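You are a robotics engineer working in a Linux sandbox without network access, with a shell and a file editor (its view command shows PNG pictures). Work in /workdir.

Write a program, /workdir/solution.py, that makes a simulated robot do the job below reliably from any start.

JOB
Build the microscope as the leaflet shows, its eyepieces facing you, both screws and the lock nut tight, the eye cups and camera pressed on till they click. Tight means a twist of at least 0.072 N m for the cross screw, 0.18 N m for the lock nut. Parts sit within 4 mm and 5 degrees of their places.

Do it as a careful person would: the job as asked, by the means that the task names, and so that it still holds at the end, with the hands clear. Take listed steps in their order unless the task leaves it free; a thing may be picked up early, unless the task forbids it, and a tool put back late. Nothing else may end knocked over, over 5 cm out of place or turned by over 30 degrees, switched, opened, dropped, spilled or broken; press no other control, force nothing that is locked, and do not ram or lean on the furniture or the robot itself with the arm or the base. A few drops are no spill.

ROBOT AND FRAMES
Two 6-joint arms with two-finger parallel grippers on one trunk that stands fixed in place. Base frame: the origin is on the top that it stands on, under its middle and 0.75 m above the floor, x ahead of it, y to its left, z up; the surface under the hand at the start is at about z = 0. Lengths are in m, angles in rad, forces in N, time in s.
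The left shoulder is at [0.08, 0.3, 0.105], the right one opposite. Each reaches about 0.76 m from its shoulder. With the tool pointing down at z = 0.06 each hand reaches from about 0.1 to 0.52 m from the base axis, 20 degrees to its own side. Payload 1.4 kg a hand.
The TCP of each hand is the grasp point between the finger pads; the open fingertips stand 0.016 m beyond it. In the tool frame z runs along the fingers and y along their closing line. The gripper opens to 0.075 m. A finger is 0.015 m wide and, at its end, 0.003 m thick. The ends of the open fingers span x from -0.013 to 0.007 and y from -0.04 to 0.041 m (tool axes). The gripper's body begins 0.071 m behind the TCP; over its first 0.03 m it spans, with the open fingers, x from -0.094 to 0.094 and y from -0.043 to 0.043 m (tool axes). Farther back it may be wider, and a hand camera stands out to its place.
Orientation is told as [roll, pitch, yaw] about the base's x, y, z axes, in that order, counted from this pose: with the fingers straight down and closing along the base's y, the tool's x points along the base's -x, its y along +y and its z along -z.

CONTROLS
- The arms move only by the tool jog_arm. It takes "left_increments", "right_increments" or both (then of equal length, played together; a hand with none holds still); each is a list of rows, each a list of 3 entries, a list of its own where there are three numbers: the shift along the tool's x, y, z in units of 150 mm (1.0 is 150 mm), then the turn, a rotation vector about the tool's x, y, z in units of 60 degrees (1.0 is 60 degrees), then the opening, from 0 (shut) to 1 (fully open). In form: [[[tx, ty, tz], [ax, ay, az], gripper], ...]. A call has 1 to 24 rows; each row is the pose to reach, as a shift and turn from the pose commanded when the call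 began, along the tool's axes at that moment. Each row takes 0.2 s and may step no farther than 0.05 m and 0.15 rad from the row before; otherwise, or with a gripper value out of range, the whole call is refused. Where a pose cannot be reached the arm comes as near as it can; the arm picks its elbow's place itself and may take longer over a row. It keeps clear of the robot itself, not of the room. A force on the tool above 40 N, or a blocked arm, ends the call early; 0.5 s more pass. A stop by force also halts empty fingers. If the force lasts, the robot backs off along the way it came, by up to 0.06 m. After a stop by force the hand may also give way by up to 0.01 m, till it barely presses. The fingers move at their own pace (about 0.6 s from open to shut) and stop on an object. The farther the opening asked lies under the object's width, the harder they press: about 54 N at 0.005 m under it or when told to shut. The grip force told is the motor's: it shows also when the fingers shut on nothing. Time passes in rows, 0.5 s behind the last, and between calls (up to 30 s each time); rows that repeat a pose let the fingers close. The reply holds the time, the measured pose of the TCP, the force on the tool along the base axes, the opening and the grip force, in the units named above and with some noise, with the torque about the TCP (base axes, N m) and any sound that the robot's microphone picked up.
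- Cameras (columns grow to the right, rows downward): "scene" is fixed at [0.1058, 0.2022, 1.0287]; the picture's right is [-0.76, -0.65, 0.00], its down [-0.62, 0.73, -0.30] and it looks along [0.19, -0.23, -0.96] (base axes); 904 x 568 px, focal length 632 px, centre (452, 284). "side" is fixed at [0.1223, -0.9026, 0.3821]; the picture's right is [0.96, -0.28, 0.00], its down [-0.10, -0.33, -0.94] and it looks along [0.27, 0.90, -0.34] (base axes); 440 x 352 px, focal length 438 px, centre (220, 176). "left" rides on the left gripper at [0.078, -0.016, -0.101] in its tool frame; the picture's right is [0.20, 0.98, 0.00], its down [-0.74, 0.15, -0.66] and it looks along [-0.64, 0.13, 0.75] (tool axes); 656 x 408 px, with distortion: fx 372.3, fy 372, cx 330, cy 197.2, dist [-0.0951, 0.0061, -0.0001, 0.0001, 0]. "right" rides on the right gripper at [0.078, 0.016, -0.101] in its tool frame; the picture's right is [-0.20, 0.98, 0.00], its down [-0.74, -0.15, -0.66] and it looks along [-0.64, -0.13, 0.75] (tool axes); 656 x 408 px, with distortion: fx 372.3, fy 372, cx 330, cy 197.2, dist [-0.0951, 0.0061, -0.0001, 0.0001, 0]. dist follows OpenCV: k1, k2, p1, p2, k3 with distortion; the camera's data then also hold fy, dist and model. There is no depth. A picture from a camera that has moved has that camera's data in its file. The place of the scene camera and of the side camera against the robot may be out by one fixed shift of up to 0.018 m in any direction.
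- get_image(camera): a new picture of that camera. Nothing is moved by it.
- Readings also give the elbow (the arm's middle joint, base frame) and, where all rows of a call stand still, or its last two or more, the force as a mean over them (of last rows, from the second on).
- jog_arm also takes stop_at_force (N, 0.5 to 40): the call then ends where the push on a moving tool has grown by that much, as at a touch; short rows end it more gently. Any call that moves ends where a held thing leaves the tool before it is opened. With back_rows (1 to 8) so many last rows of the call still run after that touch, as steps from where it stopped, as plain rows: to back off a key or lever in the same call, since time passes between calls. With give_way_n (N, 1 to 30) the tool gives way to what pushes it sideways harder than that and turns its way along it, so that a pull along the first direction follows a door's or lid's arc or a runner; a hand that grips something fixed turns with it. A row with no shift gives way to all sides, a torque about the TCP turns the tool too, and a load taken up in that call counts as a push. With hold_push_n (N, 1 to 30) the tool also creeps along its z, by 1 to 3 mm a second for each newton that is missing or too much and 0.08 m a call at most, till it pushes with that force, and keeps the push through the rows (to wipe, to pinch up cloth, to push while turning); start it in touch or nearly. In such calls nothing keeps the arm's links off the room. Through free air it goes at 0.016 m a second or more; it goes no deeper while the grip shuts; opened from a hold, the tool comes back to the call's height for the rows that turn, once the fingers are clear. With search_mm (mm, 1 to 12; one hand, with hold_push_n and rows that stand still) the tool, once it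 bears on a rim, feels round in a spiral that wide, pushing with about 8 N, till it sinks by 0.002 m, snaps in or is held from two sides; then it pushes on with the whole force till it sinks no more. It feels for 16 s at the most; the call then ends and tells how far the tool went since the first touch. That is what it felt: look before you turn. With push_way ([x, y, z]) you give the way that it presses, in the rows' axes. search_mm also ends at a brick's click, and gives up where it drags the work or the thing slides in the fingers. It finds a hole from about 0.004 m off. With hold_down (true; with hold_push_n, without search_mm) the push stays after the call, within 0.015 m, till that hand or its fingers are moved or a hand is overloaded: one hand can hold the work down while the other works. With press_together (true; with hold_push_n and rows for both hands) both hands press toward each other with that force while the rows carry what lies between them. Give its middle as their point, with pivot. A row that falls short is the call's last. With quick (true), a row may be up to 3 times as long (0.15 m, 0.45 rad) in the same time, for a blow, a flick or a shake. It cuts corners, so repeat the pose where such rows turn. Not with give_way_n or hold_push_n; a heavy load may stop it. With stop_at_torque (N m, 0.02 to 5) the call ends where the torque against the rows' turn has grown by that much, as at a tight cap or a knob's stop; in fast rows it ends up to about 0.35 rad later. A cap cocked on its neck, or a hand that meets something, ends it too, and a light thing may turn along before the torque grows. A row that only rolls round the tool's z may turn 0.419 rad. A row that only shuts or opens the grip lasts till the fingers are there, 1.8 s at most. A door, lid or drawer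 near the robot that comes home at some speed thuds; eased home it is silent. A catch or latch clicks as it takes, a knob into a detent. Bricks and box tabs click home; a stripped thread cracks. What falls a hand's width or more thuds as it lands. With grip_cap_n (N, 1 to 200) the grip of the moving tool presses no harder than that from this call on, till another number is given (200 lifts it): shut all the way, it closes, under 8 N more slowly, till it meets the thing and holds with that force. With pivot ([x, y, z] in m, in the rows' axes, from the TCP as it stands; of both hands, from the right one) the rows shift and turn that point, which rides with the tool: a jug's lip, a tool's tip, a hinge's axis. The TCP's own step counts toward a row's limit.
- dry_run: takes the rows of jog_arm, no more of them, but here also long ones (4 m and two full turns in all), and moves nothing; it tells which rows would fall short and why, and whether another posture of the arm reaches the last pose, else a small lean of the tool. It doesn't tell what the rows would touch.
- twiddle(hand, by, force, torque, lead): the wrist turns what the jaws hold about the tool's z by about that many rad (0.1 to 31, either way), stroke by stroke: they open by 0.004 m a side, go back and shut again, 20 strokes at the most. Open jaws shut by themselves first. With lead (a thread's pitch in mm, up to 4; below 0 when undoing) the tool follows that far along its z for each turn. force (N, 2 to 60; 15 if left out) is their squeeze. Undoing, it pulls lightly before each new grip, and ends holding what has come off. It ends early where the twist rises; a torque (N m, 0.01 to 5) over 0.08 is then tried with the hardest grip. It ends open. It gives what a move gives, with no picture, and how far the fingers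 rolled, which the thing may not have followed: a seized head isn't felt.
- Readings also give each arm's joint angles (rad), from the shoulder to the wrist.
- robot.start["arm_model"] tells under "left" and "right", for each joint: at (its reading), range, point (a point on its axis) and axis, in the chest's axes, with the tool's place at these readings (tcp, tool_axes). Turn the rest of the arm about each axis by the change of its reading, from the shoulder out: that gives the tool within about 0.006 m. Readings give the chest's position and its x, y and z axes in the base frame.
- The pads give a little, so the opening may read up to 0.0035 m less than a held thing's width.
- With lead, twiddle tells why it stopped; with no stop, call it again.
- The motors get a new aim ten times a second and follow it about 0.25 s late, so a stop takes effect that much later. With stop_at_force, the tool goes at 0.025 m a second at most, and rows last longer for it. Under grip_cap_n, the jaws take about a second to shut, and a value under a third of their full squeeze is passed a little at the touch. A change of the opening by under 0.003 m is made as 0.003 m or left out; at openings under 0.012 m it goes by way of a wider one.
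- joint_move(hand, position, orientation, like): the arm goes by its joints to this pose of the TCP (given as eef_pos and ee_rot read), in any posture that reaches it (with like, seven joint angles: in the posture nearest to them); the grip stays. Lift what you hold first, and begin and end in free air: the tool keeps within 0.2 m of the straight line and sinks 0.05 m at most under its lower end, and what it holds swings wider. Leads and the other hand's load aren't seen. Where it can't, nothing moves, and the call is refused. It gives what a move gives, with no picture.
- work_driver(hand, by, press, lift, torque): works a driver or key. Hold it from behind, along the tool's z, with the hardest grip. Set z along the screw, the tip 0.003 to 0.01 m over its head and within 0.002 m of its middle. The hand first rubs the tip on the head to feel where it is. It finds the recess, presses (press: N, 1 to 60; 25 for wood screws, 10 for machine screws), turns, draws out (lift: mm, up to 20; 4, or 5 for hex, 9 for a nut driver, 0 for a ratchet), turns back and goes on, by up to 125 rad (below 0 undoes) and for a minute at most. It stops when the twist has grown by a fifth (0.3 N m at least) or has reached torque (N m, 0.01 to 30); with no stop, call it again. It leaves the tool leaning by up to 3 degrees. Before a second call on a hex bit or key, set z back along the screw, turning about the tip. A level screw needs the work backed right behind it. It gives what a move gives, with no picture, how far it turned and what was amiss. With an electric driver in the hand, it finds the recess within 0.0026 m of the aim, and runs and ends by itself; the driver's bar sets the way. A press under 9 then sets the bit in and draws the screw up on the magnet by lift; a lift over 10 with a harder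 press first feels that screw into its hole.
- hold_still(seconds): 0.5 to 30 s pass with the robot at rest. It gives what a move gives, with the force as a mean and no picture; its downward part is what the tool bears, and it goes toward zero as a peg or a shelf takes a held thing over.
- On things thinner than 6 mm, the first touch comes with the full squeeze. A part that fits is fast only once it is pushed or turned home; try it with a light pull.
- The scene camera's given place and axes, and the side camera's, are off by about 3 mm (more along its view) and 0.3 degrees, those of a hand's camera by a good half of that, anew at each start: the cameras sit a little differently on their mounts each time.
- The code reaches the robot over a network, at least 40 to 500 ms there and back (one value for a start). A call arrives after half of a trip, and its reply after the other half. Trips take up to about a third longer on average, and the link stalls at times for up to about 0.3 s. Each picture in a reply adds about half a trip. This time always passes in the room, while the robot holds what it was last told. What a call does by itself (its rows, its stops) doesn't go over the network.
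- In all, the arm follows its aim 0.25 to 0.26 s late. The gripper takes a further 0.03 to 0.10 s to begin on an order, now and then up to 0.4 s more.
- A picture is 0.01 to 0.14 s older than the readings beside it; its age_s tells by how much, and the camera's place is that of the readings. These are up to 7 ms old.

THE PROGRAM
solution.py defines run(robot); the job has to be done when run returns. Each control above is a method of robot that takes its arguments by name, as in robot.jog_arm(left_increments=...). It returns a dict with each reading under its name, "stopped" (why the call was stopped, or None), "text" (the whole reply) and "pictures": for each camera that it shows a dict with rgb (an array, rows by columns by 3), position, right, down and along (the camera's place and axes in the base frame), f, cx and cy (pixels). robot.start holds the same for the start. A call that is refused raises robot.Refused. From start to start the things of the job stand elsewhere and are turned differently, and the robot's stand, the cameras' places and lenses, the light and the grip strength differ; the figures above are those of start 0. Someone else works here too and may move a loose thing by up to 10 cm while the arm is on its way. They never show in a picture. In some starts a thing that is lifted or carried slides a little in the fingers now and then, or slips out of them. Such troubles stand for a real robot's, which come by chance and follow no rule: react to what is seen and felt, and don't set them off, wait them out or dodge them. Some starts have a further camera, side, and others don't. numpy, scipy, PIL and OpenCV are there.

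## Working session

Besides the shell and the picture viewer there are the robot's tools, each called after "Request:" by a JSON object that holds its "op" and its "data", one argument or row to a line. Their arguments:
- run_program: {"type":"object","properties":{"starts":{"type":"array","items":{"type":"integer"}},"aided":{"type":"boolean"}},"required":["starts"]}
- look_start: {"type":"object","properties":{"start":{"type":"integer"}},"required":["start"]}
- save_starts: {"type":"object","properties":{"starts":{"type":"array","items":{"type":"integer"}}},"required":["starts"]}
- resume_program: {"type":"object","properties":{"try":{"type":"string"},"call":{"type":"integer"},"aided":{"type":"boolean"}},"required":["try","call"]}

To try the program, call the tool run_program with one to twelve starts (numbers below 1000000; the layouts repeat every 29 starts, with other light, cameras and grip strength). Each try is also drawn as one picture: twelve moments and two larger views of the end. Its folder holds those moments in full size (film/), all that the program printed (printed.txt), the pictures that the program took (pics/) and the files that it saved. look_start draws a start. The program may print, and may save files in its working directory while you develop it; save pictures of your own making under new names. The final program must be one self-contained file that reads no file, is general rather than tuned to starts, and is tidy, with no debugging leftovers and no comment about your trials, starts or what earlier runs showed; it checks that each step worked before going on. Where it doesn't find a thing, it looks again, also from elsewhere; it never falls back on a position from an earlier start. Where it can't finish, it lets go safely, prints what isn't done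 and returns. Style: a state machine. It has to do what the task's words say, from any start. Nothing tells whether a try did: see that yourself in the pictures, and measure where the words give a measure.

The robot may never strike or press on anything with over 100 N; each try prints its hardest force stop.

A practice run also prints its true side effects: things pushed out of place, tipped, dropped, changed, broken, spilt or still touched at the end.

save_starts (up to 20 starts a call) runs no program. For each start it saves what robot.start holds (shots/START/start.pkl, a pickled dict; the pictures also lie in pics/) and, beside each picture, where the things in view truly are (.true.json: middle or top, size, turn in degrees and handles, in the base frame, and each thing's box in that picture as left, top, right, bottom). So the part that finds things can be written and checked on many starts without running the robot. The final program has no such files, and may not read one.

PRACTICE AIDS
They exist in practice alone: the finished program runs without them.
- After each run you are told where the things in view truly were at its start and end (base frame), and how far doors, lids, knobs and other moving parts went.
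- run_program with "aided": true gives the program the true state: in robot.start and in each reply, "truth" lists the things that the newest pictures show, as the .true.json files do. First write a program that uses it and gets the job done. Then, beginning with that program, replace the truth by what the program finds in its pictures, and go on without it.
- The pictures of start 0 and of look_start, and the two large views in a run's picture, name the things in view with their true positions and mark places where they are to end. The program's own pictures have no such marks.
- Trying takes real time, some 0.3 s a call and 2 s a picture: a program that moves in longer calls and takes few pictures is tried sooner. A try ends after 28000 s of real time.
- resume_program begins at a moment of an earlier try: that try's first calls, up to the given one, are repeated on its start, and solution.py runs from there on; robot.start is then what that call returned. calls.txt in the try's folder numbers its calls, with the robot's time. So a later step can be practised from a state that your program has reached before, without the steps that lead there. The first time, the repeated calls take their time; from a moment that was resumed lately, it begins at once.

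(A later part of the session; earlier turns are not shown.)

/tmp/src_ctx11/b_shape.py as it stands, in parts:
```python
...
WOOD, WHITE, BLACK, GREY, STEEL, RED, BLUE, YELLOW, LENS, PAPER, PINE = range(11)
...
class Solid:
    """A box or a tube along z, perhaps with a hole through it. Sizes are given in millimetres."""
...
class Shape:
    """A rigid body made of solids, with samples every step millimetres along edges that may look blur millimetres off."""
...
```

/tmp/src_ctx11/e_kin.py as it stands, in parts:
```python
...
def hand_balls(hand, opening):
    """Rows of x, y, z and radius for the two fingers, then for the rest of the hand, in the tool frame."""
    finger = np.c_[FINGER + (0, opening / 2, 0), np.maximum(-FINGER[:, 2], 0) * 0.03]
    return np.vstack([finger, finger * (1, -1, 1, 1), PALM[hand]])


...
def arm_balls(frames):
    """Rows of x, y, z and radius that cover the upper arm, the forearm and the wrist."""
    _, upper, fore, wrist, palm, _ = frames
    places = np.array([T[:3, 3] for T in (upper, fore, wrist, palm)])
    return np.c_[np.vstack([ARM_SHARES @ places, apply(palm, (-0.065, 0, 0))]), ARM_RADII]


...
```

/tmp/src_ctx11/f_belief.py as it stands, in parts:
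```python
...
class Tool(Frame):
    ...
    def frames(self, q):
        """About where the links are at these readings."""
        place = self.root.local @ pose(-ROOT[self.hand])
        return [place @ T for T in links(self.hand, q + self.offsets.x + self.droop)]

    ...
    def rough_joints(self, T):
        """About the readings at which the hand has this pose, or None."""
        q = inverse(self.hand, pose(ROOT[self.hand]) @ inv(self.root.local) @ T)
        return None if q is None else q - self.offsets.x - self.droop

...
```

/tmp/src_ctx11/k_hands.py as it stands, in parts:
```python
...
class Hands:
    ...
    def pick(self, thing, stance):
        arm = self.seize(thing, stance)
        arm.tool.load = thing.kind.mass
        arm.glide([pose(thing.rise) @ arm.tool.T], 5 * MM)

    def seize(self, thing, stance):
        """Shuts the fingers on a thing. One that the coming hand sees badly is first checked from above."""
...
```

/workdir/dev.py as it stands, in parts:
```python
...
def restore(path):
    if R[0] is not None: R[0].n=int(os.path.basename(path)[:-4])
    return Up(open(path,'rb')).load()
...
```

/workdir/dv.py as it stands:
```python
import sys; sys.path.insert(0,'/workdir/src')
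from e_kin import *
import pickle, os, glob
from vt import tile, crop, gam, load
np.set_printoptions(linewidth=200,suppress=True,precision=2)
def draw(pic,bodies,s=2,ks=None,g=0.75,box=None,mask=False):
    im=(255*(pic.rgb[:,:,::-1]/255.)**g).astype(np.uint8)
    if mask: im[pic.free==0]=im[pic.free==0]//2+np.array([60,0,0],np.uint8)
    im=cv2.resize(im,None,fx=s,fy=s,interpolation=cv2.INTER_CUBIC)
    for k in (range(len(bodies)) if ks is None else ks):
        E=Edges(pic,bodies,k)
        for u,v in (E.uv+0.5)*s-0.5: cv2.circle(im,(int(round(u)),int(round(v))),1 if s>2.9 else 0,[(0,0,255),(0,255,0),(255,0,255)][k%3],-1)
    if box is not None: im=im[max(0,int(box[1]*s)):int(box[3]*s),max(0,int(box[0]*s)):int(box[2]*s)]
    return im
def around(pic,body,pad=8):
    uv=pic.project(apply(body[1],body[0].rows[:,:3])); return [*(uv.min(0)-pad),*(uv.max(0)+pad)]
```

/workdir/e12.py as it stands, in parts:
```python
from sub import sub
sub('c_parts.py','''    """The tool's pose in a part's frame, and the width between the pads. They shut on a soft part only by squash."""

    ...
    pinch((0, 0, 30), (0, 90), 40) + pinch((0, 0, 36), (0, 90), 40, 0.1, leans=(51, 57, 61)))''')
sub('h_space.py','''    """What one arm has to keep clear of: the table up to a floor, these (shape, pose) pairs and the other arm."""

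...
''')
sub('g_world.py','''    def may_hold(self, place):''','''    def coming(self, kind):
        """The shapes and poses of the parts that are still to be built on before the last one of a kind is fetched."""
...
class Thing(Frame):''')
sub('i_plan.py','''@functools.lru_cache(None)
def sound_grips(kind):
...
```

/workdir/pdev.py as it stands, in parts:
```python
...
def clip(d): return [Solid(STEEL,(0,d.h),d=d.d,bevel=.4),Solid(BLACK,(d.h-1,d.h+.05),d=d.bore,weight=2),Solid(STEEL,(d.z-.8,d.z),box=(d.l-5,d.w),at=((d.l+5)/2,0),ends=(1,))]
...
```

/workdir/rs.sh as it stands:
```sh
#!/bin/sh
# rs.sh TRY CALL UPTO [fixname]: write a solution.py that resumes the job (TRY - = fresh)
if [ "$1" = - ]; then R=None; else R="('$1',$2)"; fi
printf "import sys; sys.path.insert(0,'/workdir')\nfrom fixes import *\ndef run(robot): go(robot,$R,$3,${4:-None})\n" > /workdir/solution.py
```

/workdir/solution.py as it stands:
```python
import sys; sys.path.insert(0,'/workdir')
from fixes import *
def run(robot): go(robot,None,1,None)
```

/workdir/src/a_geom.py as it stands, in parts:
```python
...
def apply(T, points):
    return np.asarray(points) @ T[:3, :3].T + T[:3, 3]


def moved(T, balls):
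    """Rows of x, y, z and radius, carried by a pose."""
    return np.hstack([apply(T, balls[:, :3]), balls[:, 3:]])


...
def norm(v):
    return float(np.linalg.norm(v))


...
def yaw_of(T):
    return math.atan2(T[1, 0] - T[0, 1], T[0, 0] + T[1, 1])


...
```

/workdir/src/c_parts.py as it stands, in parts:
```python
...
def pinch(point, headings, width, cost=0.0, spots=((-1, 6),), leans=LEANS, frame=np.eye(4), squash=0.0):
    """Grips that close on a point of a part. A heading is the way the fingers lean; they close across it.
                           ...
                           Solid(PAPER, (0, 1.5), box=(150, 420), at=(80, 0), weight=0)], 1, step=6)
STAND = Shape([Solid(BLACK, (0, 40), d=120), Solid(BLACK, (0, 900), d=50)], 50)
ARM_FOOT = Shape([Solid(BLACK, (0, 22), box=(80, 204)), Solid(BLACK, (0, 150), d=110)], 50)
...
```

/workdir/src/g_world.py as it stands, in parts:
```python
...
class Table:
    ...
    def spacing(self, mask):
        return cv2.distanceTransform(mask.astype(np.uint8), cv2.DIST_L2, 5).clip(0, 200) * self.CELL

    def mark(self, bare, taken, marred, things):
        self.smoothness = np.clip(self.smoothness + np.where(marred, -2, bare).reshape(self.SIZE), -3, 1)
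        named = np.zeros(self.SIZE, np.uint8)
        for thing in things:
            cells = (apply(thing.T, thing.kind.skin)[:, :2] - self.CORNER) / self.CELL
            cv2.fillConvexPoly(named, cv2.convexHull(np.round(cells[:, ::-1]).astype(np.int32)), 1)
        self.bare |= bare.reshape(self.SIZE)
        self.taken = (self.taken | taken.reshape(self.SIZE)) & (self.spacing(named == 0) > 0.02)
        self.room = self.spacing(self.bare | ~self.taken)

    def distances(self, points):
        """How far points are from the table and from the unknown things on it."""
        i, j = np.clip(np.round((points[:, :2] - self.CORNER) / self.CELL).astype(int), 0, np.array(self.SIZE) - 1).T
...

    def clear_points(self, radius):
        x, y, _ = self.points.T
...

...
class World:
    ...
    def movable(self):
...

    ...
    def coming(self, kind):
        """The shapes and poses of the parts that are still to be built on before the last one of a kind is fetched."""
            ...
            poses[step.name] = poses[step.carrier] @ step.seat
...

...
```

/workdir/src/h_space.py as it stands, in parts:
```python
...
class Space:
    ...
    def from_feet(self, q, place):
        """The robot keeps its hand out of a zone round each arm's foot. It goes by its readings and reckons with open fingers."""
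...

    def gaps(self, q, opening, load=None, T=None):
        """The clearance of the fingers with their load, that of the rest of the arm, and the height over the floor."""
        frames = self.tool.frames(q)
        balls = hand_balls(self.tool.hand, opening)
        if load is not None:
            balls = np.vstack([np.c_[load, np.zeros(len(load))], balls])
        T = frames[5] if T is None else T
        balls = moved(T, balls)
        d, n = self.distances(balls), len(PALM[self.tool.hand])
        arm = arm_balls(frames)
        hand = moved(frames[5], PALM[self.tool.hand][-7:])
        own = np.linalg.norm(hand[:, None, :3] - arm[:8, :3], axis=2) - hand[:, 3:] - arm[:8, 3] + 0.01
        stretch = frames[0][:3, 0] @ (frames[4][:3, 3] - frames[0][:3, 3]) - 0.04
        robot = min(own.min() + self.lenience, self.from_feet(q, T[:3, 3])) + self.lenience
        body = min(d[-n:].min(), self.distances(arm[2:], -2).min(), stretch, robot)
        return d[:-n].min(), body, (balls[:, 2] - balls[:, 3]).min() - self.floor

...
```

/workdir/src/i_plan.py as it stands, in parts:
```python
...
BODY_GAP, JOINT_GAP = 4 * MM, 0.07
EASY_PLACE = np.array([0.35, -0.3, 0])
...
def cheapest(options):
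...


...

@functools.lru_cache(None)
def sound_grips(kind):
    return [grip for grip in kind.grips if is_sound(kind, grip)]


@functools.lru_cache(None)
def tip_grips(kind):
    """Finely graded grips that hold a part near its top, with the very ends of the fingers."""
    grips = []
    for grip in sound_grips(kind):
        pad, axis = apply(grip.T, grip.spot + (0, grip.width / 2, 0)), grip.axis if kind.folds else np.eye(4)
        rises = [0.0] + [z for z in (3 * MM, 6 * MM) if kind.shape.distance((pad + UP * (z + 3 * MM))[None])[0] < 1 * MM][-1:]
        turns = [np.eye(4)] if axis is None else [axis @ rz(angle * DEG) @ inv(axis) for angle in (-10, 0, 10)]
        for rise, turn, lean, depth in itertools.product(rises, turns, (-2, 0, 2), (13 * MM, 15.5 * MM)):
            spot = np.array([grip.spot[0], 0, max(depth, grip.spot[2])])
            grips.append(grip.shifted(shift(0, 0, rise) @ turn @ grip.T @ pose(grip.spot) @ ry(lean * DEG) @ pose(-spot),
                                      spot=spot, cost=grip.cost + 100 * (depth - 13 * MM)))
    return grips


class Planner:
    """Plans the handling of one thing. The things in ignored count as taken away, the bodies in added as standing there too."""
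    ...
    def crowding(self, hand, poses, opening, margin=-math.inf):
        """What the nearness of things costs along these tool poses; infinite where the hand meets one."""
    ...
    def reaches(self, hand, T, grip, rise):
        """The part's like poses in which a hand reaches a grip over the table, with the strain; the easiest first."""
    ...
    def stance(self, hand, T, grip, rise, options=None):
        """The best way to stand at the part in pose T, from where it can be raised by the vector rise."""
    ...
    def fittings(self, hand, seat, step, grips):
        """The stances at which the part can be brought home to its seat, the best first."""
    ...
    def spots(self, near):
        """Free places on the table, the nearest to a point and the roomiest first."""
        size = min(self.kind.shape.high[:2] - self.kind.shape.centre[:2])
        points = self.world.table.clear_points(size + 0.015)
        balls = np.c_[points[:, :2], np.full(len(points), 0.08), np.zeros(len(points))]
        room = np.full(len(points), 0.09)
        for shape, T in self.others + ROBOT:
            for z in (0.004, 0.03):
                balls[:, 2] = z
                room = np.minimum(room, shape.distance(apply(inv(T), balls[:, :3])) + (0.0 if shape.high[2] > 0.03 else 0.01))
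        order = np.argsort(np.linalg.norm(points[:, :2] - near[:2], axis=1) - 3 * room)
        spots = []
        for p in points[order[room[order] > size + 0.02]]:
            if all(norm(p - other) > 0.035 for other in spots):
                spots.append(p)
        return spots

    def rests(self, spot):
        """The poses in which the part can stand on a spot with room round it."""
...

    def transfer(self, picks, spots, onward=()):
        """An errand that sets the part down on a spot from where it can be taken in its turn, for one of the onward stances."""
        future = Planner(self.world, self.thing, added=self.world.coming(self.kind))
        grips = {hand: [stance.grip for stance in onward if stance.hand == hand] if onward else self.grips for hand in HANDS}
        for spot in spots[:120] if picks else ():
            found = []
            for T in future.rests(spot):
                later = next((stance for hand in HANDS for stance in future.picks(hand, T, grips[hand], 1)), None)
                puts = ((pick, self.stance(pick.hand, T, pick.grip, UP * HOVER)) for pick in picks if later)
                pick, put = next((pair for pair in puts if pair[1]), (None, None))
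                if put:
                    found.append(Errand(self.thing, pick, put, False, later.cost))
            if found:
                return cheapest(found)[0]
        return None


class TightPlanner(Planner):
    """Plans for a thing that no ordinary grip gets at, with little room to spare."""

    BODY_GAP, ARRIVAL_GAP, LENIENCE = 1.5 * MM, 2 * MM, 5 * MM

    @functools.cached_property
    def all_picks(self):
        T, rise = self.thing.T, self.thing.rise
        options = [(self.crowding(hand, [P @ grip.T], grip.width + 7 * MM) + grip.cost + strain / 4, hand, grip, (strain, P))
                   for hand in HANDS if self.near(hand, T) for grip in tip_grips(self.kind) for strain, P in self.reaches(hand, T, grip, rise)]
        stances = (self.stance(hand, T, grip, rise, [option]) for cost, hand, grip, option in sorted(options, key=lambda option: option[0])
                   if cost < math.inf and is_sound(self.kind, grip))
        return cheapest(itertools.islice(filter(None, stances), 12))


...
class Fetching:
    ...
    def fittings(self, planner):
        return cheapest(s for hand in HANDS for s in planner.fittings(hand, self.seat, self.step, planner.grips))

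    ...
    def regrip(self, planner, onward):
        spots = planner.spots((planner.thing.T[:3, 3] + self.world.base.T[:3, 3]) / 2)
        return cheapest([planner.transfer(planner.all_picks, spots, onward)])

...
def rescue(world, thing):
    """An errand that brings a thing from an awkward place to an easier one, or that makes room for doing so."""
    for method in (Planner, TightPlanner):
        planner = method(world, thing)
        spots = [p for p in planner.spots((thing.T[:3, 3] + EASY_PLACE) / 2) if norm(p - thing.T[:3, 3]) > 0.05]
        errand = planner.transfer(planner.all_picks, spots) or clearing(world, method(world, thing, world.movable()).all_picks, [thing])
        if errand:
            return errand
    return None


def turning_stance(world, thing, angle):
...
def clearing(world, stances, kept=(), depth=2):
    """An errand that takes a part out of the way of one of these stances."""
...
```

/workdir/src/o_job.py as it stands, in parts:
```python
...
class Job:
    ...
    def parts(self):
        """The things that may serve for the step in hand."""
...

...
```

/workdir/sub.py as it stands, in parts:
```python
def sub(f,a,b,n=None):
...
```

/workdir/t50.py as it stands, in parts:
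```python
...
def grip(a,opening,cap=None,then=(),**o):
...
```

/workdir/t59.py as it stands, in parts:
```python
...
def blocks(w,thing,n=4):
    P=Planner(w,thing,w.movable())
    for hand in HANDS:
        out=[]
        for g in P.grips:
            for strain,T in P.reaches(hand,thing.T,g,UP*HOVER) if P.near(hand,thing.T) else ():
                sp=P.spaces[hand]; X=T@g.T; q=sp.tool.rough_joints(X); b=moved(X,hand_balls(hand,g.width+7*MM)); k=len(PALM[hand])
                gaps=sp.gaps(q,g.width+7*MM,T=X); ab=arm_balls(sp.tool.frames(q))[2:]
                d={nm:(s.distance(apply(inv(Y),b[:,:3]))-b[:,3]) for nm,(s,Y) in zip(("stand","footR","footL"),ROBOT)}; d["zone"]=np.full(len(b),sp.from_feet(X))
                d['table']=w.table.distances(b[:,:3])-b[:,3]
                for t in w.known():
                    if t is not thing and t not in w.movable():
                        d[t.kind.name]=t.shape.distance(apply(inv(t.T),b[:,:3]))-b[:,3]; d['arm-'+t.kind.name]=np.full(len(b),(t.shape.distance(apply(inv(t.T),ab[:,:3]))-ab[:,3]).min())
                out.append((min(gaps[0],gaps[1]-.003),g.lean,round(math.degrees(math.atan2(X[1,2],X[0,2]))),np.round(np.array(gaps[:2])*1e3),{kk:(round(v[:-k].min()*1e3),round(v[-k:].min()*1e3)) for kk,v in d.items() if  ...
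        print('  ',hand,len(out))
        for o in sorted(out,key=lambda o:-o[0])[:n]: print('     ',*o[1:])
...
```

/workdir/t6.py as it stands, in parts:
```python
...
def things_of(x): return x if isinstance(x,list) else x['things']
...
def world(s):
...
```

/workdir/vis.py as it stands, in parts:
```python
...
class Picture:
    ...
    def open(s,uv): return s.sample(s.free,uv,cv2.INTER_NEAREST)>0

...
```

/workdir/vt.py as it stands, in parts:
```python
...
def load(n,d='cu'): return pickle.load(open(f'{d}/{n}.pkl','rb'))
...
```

View /workdir/v/a.png

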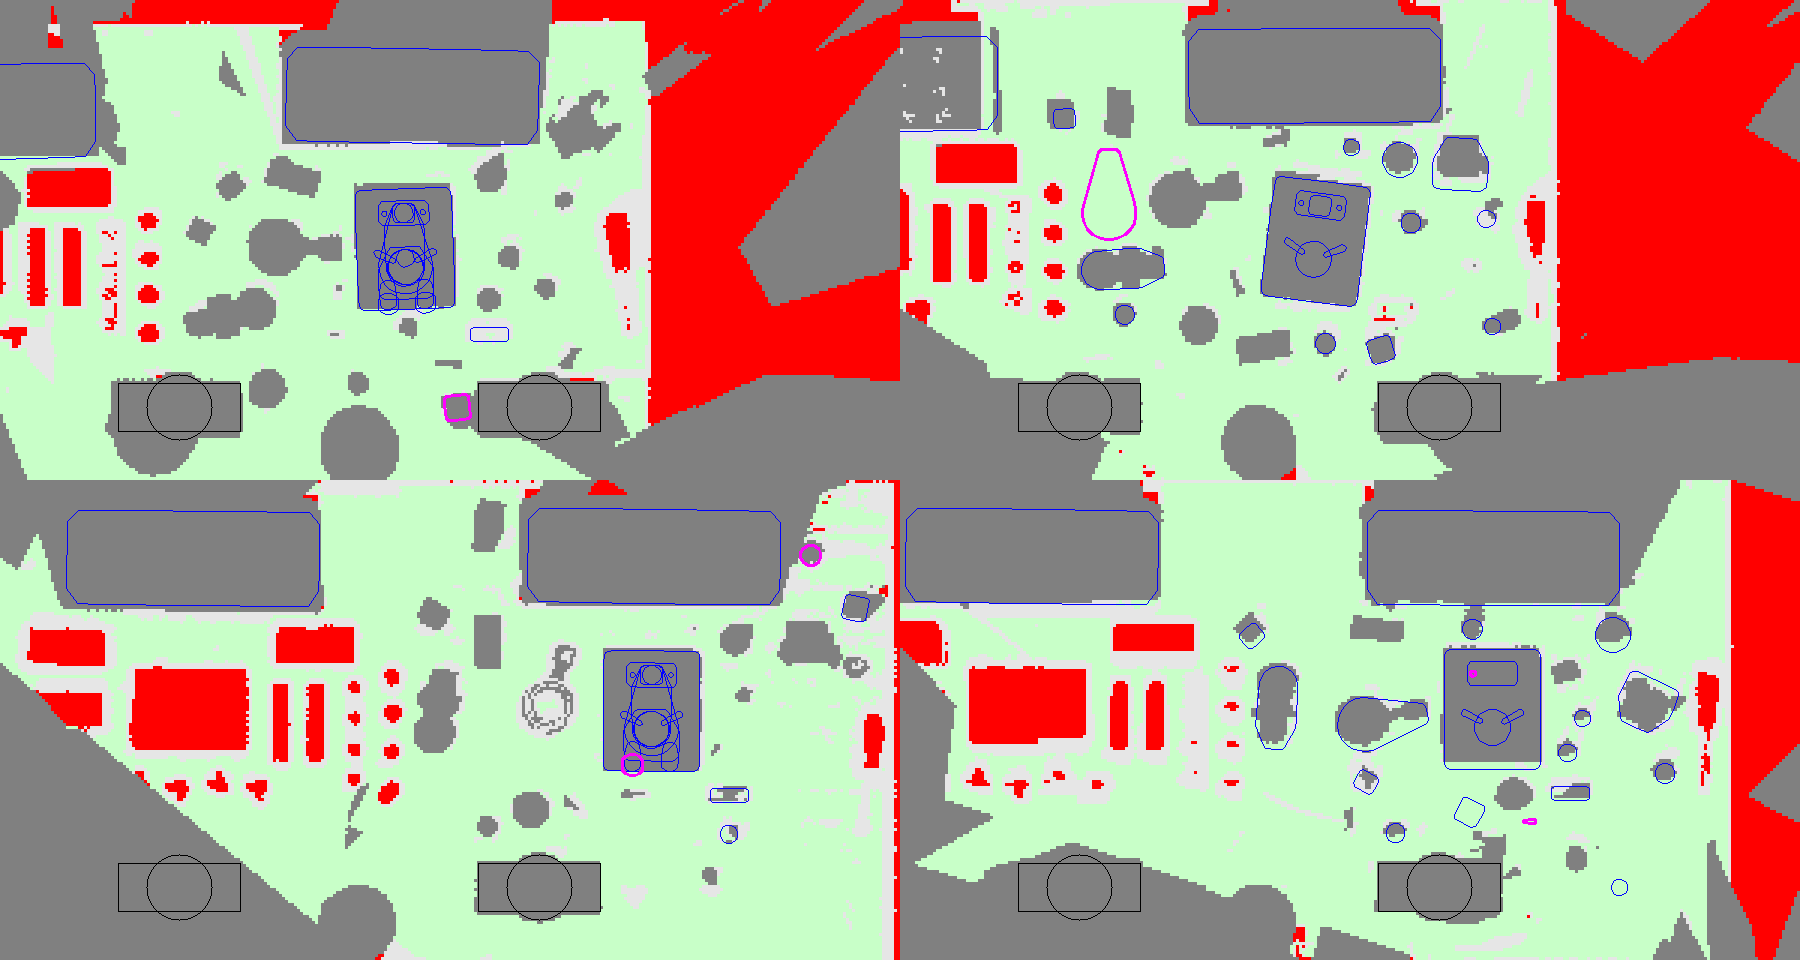

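```bash
cd /workdir; sed -i 's/sp.from_feet(X)/sp.from_feet(q,X[:3,3])/' t59.py; python3 t59.py 14 | cut -c1-250; cat > t65.py <<'EOF'
from dev import *
job=restore('off/ck/46.pkl'); w=job.world
for t in w.movable():
    if t.kind in (CAMERA,):
        print(t.T[:3,3],yaw_of(t.T)/DEG, w.tools['right'].root.T[:3,3])
        P=TightPlanner(w,t); n=0
        for g in tip_grips(t.kind):
            for s,T in P.reaches('right',t.T,g,t.rise): n+=1; print(g.lean,P.crowding('right',[T@g.T],.047))
        print(n)
import json,glob
for f in glob.glob('shots/17/pics/*.true.json'):
    print(f,[(t['name'],t['centre']) for t in things_of(json.load(open(f))) if 'cup' in t['name'] or 'camera' in t['name']])
EOF
python3 t65.py | tail; ls runs/063_start46/ runs/063_start46/film
```

```text
14 camera [ 0.06 -0.16 -0.  ]
   right 31
      10 -84 [ 19. -10.] {'footR': (23, 1), 'zone': (5, 5)} [ 1.5 -0.1  2.4  1.1 -0.  -0.1]
      33 -174 [  5. -20.] {'footR': (5, 44), 'zone': (-20, -20), 'arm-ring lamp': (-16, -16), 'arm-focus arm': (-3, -3), 'arm-zoom barrel': (2, 2), 'arm-binocular head': (-13, -13), 'arm-eyepiece': (-13, -13)} [0.8 0.1 2.4 1.2 0.4 0.7]
      33 6 [  6. -20.] {'footR': (6, 28), 'zone': (-20, -20)} [ 1.9 -0.4  2.6  1.3 -0.6  1.9]
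   left 34
      51 -174 [  8. -14.] {'zone': (-14, -14)} [-1.4  0.9  1.   1.4 -0.9  1.7]
      33 -174 [  7. -15.] {'zone': (-15, -15)} [-1.5  0.8  1.1  1.2 -0.6  1.5]
      39 -174 [  7. -15.] {'zone': (-15, -15)} [-1.4  0.8  1.1  1.3 -0.7  1.6]
[ 0.53 -0.83 -0.  ] 79.12361564482094 [ 0.06 -0.3   0.1 ]
0
shots/17/pics/000_side.true.json [('camera tube', [0.157, -0.62, 0.021])]
shots/17/pics/000_scene.true.json [('camera tube', [0.157, -0.62, 0.021])]
shots/17/pics/000_right.true.json [('camera tube', [0.157, -0.62, 0.021])]
shots/17/pics/000_left.true.json [('camera tube', [0.157, -0.62, 0.021])]
runs/063_start46/:
calls.txt
ck
film
film.png
log.txt
o
pics
printed.txt
solution.py

runs/063_start46/film:
00_0s.png
01_21s.png
02_38s.png
03_61s.png
04_75s.png
05_100s.png
06_106s.png
07_128s.png
08_144s.png
09_170s.png
10_192s.png
11_218s.png
```

```bash
cd /workdir; cat > e13.py <<'EOF'
from sub import sub
sub('i_plan.py','''@functools.lru_cache(None)
def tip_grips(kind):''','''@functools.lru_cache(None)
def table_grips(kind):
    """The sound grips in which the hand keeps off the table that the part rests on."""
    def keeps_off(T, width):
        balls = moved(T, hand_balls("right", width + 7 * MM))
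        heights = balls[:, 2] - balls[:, 3]
        return heights.min() > kind.gap and heights[2 * len(FINGER):].min() > BODY_GAP + 0.5 * MM
    return [grip for grip in sound_grips(kind) if any(keeps_off(kind.rests[0] @ turn @ grip.T, grip.width) for turn in kind.turns)]


@functools.lru_cache(None)
def tip_grips(kind):''')
sub('i_plan.py','planner.fittings(hand, self.seat, self.step, planner.grips))','planner.fittings(hand, self.seat, self.step, table_grips(planner.kind)))')
sub('i_plan.py','(rises, turns, (-2, 0, 2),','(rises, turns, (-3, 0, 3) if grip.lean < 30 else (-2, 0, 2),')
sub('i_plan.py','''    def transfer(self, picks, spots, onward=()):
        """An errand that sets the part down on a spot from where it can be taken in its turn, for one of the onward stances."""
        future = Planner(self.world, self.thing, added=self.world.coming(self.kind))
        grips = {hand: [stance.grip for stance in onward if stance.hand == hand] if onward else self.grips for hand in HANDS}
''','''    def transfer(self, picks, spots, grips=None):
        """An errand that sets the part down on a spot from where it can be taken in its turn, in one of each hand's given grips."""
        future = Planner(self.world, self.thing, added=self.world.coming(self.kind))
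        grips = grips or dict.fromkeys(HANDS, self.grips)
''')
sub('i_plan.py','''        return cheapest([planner.transfer(planner.all_picks, spots, onward)])''','''        return cheapest([planner.transfer(planner.all_picks, spots, {hand: [s.grip for s in onward if s.hand == hand] for hand in HANDS})])''')
sub('i_plan.py','''    """An errand that brings a thing from an awkward place to an easier one, or that makes room for doing so."""
    for method in (Planner, TightPlanner):
        planner = method(world, thing)
        spots = [p for p in planner.spots((thing.T[:3, 3] + EASY_PLACE) / 2) if norm(p - thing.T[:3, 3]) > 0.05]
        errand = planner.transfer(planner.all_picks, spots) or clearing(world, method(world, thing, world.movable()).all_picks, [thing])
''','''    """An errand that brings a thing from an awkward place to an easier one, or that makes room for doing so.

    The best place is one where the right hand can take it from straight above."""
    upright = {"right": [grip for grip in sound_grips(thing.kind) if (thing.kind.rests[0] @ grip.T)[2, 2] < -0.98], "left": []}
    for method in (Planner, TightPlanner):
        planner = method(world, thing)
        spots = [p for p in planner.spots((thing.T[:3, 3] + EASY_PLACE) / 2) if norm(p - thing.T[:3, 3]) > 0.05]
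        errand = (planner.transfer(planner.all_picks, spots, upright) or planner.transfer(planner.all_picks, spots)
                  or clearing(world, method(world, thing, world.movable()).all_picks, [thing]))
''')
sub('i_plan.py','''        points = self.world.table.clear_points(size + 0.015)
''','''        points = self.world.table.clear_points(size + 0.015)
        away = np.min([np.linalg.norm(points[:, :2] - root[:2], axis=1) for root in ROOT.values()], 0)
        points = points[(away > 0.17) & (away < 0.57)]
''')
sub('g_world.py','''    def mark(self, bare, taken, marred, things):
        self.smoothness = np.clip(self.smoothness + np.where(marred, -2, bare).reshape(self.SIZE), -3, 1)
        named = np.zeros(self.SIZE, np.uint8)
        for thing in things:
            cells = (apply(thing.T, thing.kind.skin)[:, :2] - self.CORNER) / self.CELL
            cv2.fillConvexPoly(named, cv2.convexHull(np.round(cells[:, ::-1]).astype(np.int32)), 1)
        self.bare |= bare.reshape(self.SIZE)
        self.taken = (self.taken | taken.reshape(self.SIZE)) & (self.spacing(named == 0) > 0.02)
        self.room = self.spacing(self.bare | ~self.taken)
''','''    def around(self, things):
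        """The cells under and next to these things."""
        named = np.zeros(self.SIZE, np.uint8)
        for thing in things:
            cells = (apply(thing.T, thing.kind.skin)[:, :2] - self.CORNER) / self.CELL
            cv2.fillConvexPoly(named, cv2.convexHull(np.round(cells[:, ::-1]).astype(np.int32)), 1)
        return self.spacing(named == 0) <= 0.02

    def mark(self, bare, taken, marred, things):
        self.smoothness = np.clip(self.smoothness + np.where(marred, -2, bare).reshape(self.SIZE), -3, 1)
        self.bare |= bare.reshape(self.SIZE)
        self.taken = (self.taken | taken.reshape(self.SIZE)) & ~self.around(things)
        self.room = self.spacing(self.bare | ~self.taken)

    def vacate(self, thing):
        """Where a part has stood, another can stand."""
        self.smoothness[self.around([thing])] = 1
''')
sub('k_hands.py','''        arm = self.seize(thing, stance)
        arm.tool.load = thing.kind.mass
''','''        arm = self.seize(thing, stance)
        arm.tool.load = thing.kind.mass
        if thing.T[2, 3] < 0.01:
            self.world.table.vacate(thing)
''')
EOF
python3 e13.py; cat > t66.py <<'EOF'
from dev import *
job=restore('off/ck/14.pkl'); w=job.world; t=job.parts[0]; P=TightPlanner(w,t); sp=P.spaces['right']
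for z in (30,39):
  for lean in (0,5,10,15,20,25,30):
    for g in pinch((0,0,z),(0,90),40,leans=[lean],spots=((0,13),)):
        for s,T in P.reaches('right',t.T,g,t.rise):
            X=T@g.T; q=sp.tool.rough_joints(X); F=sp.tool.frames(q); arm=arm_balls(F); h=moved(X,PALM['right'][-7:]); b=moved(X,hand_balls('right',.047))
            own=(np.linalg.norm(h[:,None,:3]-arm[:8,:3],axis=2)-h[:,3:]-arm[:8,3]+0.01)
            if sp.from_feet(q,X[:3,3])>-.008: print(z,lean,np.round(q,1),'own %.0f'%(own.min()*1e3),np.unravel_index(own.argmin(),own.shape),'zone %.0f'%(sp.from_feet(q,X[:3,3])*1e3),'obst %.0f arm %.0f'%(sp.distances(b).min()*1e3,sp.distances(arm[2:],-2).min()*1e3))
EOF
python3 t66.py | sed 's/np.int64//g'; sed -n '/def clear_points/,/def shun/p' src/g_world.py; grep -n "marred" src/h_find.py
```

```text
30 0 [ 1.5 -0.3  2.4  1.1 -0.  -0.1] own -14 ((2), (0)) zone 6 obst -15 arm 9
30 0 [ 1.5 -0.3  2.4  1.1 -0.  -0.1] own -14 ((2), (0)) zone 6 obst -15 arm 9
30 5 [ 1.5 -0.4  2.5  1.1 -0.  -0.1] own -18 ((2), (0)) zone 6 obst -23 arm 22
30 5 [ 1.5 -0.2  2.4  1.1 -0.  -0.1] own -9 ((2), (0)) zone 6 obst -5 arm -3
30 10 [ 1.5 -0.5  2.5  1.   0.  -0.1] own -20 ((2), (0)) zone -0 obst -32 arm 30
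30 10 [ 1.5 -0.1  2.3  1.2 -0.  -0.1] own -2 ((2), (0)) zone 7 obst 7 arm -12
30 15 [ 1.6 -0.   2.3  1.2 -0.  -0.1] own 5 ((2), (0)) zone 7 obst 20 arm -18
30 20 [ 1.6  0.1  2.2  1.3 -0.  -0.1] own 13 ((2), (0)) zone 8 obst 20 arm -21
30 25 [ 1.6  0.2  2.2  1.3 -0.1 -0.1] own 18 ((2), (1)) zone 9 obst 10 arm -30
30 30 [ 1.6  0.2  2.1  1.4 -0.1 -0. ] own 20 ((2), (1)) zone 10 obst 2 arm -35
39 0 [ 1.5 -0.3  2.4  1.1 -0.  -0.1] own -14 ((2), (0)) zone 6 obst -13 arm 9
39 0 [ 1.5 -0.3  2.4  1.1 -0.  -0.1] own -14 ((2), (0)) zone 6 obst -13 arm 9
39 5 [ 1.5 -0.4  2.4  1.1 -0.  -0.1] own -19 ((2), (0)) zone 6 obst -21 arm 22
39 5 [ 1.5 -0.2  2.3  1.2 -0.  -0.1] own -7 ((2), (0)) zone 6 obst -1 arm -3
39 10 [ 1.5 -0.5  2.5  1.1  0.  -0.1] own -23 ((2), (0)) zone 5 obst -29 arm 30
39 10 [ 1.5 -0.1  2.3  1.2 -0.  -0.1] own -0 ((2), (0)) zone 7 obst 11 arm -12
39 15 [ 1.5 -0.6  2.6  1.   0.  -0.1] own -25 ((2), (0)) zone -1 obst -38 arm 30
39 15 [ 1.6 -0.   2.2  1.3 -0.  -0.1] own 8 ((2), (0)) zone 7 obst 23 arm -18
39 20 [ 1.6  0.1  2.2  1.3 -0.  -0.1] own 15 ((2), (1)) zone 8 obst 20 arm -21
39 25 [ 1.6  0.1  2.2  1.4 -0.1 -0.1] own 17 ((2), (1)) zone 9 obst 10 arm -30
39 30 [ 1.6  0.2  2.1  1.4 -0.1 -0.1] own 19 ((2), (1)) zone 10 obst 2 arm -35
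    def clear_points(self, radius):
        x, y, _ = self.points.T
        return self.points[(self.spacing(self.smoothness > 0).ravel() > radius) & (x > 0.05) & (x < 0.62)][::3]

    def shun(self, point):
241:        marred = cv2.dilate(cv2.erode(self.open, np.ones((5, 5), np.uint8)) & (edges | ~self.wood), np.ones((5, 5), np.uint8))
242:        masks = (self.open & self.wood, self.open & ~self.wood, marred)
```

```bash
cd /workdir; cat > e14.py <<'EOF'
from sub import sub
sub('h_space.py','''        robot = min(own.min() + self.lenience, self.from_feet(q, T[:3, 3])) + self.lenience
        body = min(d[-n:].min(), self.distances(arm[2:], -2).min(), stretch, robot)
''','''        pole = (np.hypot(arm[2:, 0], arm[2:, 1]) - arm[2:, 3]).min() - POLE.outer[0]
        robot = min(min(own.min(), pole) + 2 * self.lenience, self.from_feet(q, T[:3, 3]) + self.lenience)
        body = min(d[-n:].min(), self.distances(arm[2:], -len(ROBOT)).min(), stretch, robot)
''')
sub('c_parts.py','''STAND = Shape([Solid(BLACK, (0, 40), d=120), Solid(BLACK, (0, 900), d=50)], 50)''','''POLE = Solid(BLACK, (0, 900), d=50)
STAND = Shape([Solid(BLACK, (0, 40), d=120), POLE], 50)''')
sub('i_plan.py','1.5 * MM, 2 * MM, 5 * MM','1.5 * MM, 2 * MM, 5.5 * MM')
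EOF
python3 e14.py; python3 -c "
from dev import *
print(POLE.outer)"; rm off/ck/*; export OMP_NUM_THREADS=1; (python3 t50.py a > oa.txt 2>&1 &) ; timeout 570 python3 t50.py b > ob.txt 2>&1 ; cat oa.txt ob.txt | cut -c1-160 | sed "s/missing \[\] //; s/'turn //g"
```

```text
[0.03 0.03]
59_6 layout 6 built 19 errands 24 cpu 46 [left 76', right 48', right 116']
59_9 layout 9 built 19 errands 26 cpu 55 [left 80', right 48', right 116']
59_11 layout 11 built 19 errands 24 cpu 39 [right 48', right 40', right 116']
59_13 layout 13 built 19 errands 25 cpu 55 [left 60', right 24', right 116']
63_29 layout 0 built 19 errands 29 cpu 56 [left 84', right 24', right 116']
     errand staging camera ('camera', 'r c0.5 l33 w40 h-151^ z36', 'r c0.5 l33 w40 h-90^ z36', array([ 0.29, -0.26]))
63_31 layout 2 built 19 errands 26 cpu 45 [left 68', right 48', right 116']
63_33 layout 4 built 19 errands 27 cpu 46 [left 72', right 76', right 116']
63_36 layout 7 built 19 errands 27 cpu 33 [right 48', right 12', right 116']
     TROUBLE the left arm does not reach
63_45 layout 16 built 19 errands 26 cpu 43 [left 72', right 72', right 116']
63_47 layout 18 built 19 errands 26 cpu 32 [right 40', right 28', right 116']
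64_49 layout 20 built 19 errands 26 cpu 33 [right 44', right 28', right 116']
     errand staging binocular head ('binocular head', 'r c0.5 l51 w56 h-69 z30', 'r c0.6 l51 w56 h-90 z30', array([ 0.18, -0.71]))
64_51 layout 22 built 19 errands 27 cpu 51 [left 80', right 64', right 116']
     errand staging eye cup ('eye cup', 'r c0.6 l33 w34 h130^ z23', 'r c2.1 l33 w34 h-140^ z23', array([ 0.23, -0.41]))
59_8 layout 8 built 19 errands 25 cpu 50 [left 84', right 48', right 116']
59_10 layout 10 built 19 errands 25 cpu 44 [right 28', right 32', right 116']
     errand staging short spacer ('short spacer', 'l c1.0 l51 w36 h-53 z23', 'l c0.9 l51 w36 h-30 z23', array([ 0.47, -0.2 ]))
     errand staging camera tube ('camera tube', 'r c0.6 l27 w30 h-170^ z41', 'r c0.4 l27 w30 h-155^ z41', array([ 0.22, -0.22]))
59_12 layout 12 built 19 errands 23 cpu 36 [right 52', right 48', right 116']
     errand staging eye cup ('eye cup', 'r c0.6 l45 w34 h-20 z21', 'r c0.8 l45 w34 h-20 z21', array([ 0.38, -0.54]))
59_14 layout 14 built 19 errands 25 cpu 56 [left 84', right 48', right 116']
     errand staging camera ('camera', 'r c1.4 l10 w40 h-84^ z52', 'r c0.7 l10 w40 h120^ z52', array([ 0.21, -0.4 ]))
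63_30 layout 1 built 19 errands 25 cpu 35 [right 48', right 28', right 116']
63_32 layout 3 built 19 errands 23 cpu 32 [right 40', right 28', right 116']
     errand staging eye cup ('zoom barrel', 'r c0.3 l39 w58 h-30 z82', 'r c0.5 l39 w58 h-75 z82', array([ 0.14, -0.53]))
     errand staging eye cup ('eye cup', 'r c0.6 l45 w34 h-20 z21', 'r c0.6 l45 w34 h-35 z21', array([ 0.36, -0.55]))
63_34 layout 5 built 19 errands 26 cpu 46 [right 44', right 44', right 116']
63_44 layout 15 built 19 errands 24 cpu 36 [right 52', right 28', right 116']
     errand staging eye cup ('eye cup', 'r c2.0 l10 w34 h110^ z27', 'r c0.7 l10 w34 h-160^ z27', array([ 0.23, -0.24]))
63_46 layout 17 built 16 errands 29 cpu 46 [right 68', right 28', right 116']
     errand staging eye cup None
     errand staging eye cup ('eye cup', 'r c1.5 l51 w34 h-15 z20', 'r c1.3 l51 w34 h-60 z20', array([ 0.29, -0.69]))
     errand staging camera None
     errand staging eye cup None
     errand staging camera None
     errand staging eye cup None
     errand staging camera None
     TROUBLE there is no way to get at the right eye cup
     TROUBLE there is no way to get at the right eye cup
     TROUBLE there is no way to get at the right eye cup
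64_48 layout 19 built 19 errands 27 cpu 36 [right 68', right 28', right 116']
     errand staging eyepiece ('eyepiece', 'r c0.3 l39 w28 h-45 z38', 'r c0.5 l39 w28 h60 z38', array([ 0.28, -0.34]))
     errand staging camera tube ('camera tube', 'r c0.8 l51 w30 h-45 z26', 'r c0.6 l51 w30 h-60 z26', array([ 0.3 , -0.64]))
64_50 layout 21 built 19 errands 26 cpu 38 [right 52', right 28', right 116']
     errand staging camera ('camera', 'r c0.4 l27 w40 h-72 z35', 'r c0.5 l27 w40 h-90 z35', array([ 0.18, -0.42]))
64_52 layout 23 built 19 errands 28 cpu 48 [right 56', right 24', right 116']
64_54 layout 25 built 19 errands 29 cpu 52 [left 64', right 80', right 116']
```

```bash
cd /workdir; sleep 100; tail -n 4 oa.txt ob.txt | cut -c1-150; pkill -f t50.py; ./rs.sh - 0 99
```

```text
==> oa.txt <==
     errand staging eye cup ('eye cup', 'r c0.6 l33 w34 h130^ z23', 'r c2.1 l33 w34 h-140^ z23', array([ 0.23, -0.41]))
64_53 layout 24 built 19 errands 27 missing [] cpu 44 ['turn left 52', 'turn right 40', 'turn right 116']
64_55 layout 26 built 19 errands 26 missing [] cpu 45 ['turn left 76', 'turn right 60', 'turn right 116']
64_57 layout 28 built 19 errands 26 missing [] cpu 40 ['turn right 48', 'turn right 28', 'turn right 116']

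==> ob.txt <==
64_50 layout 21 built 19 errands 26 missing [] cpu 38 ['turn right 52', 'turn right 28', 'turn right 116']
     errand staging camera ('camera', 'r c0.4 l27 w40 h-72 z35', 'r c0.5 l27 w40 h-90 z35', array([ 0.18, -0.42]))
64_52 layout 23 built 19 errands 28 missing [] cpu 48 ['turn right 56', 'turn right 24', 'turn right 116']
64_54 layout 25 built 19 errands 29 missing [] cpu 52 ['turn left 64', 'turn right 80', 'turn right 116']
```

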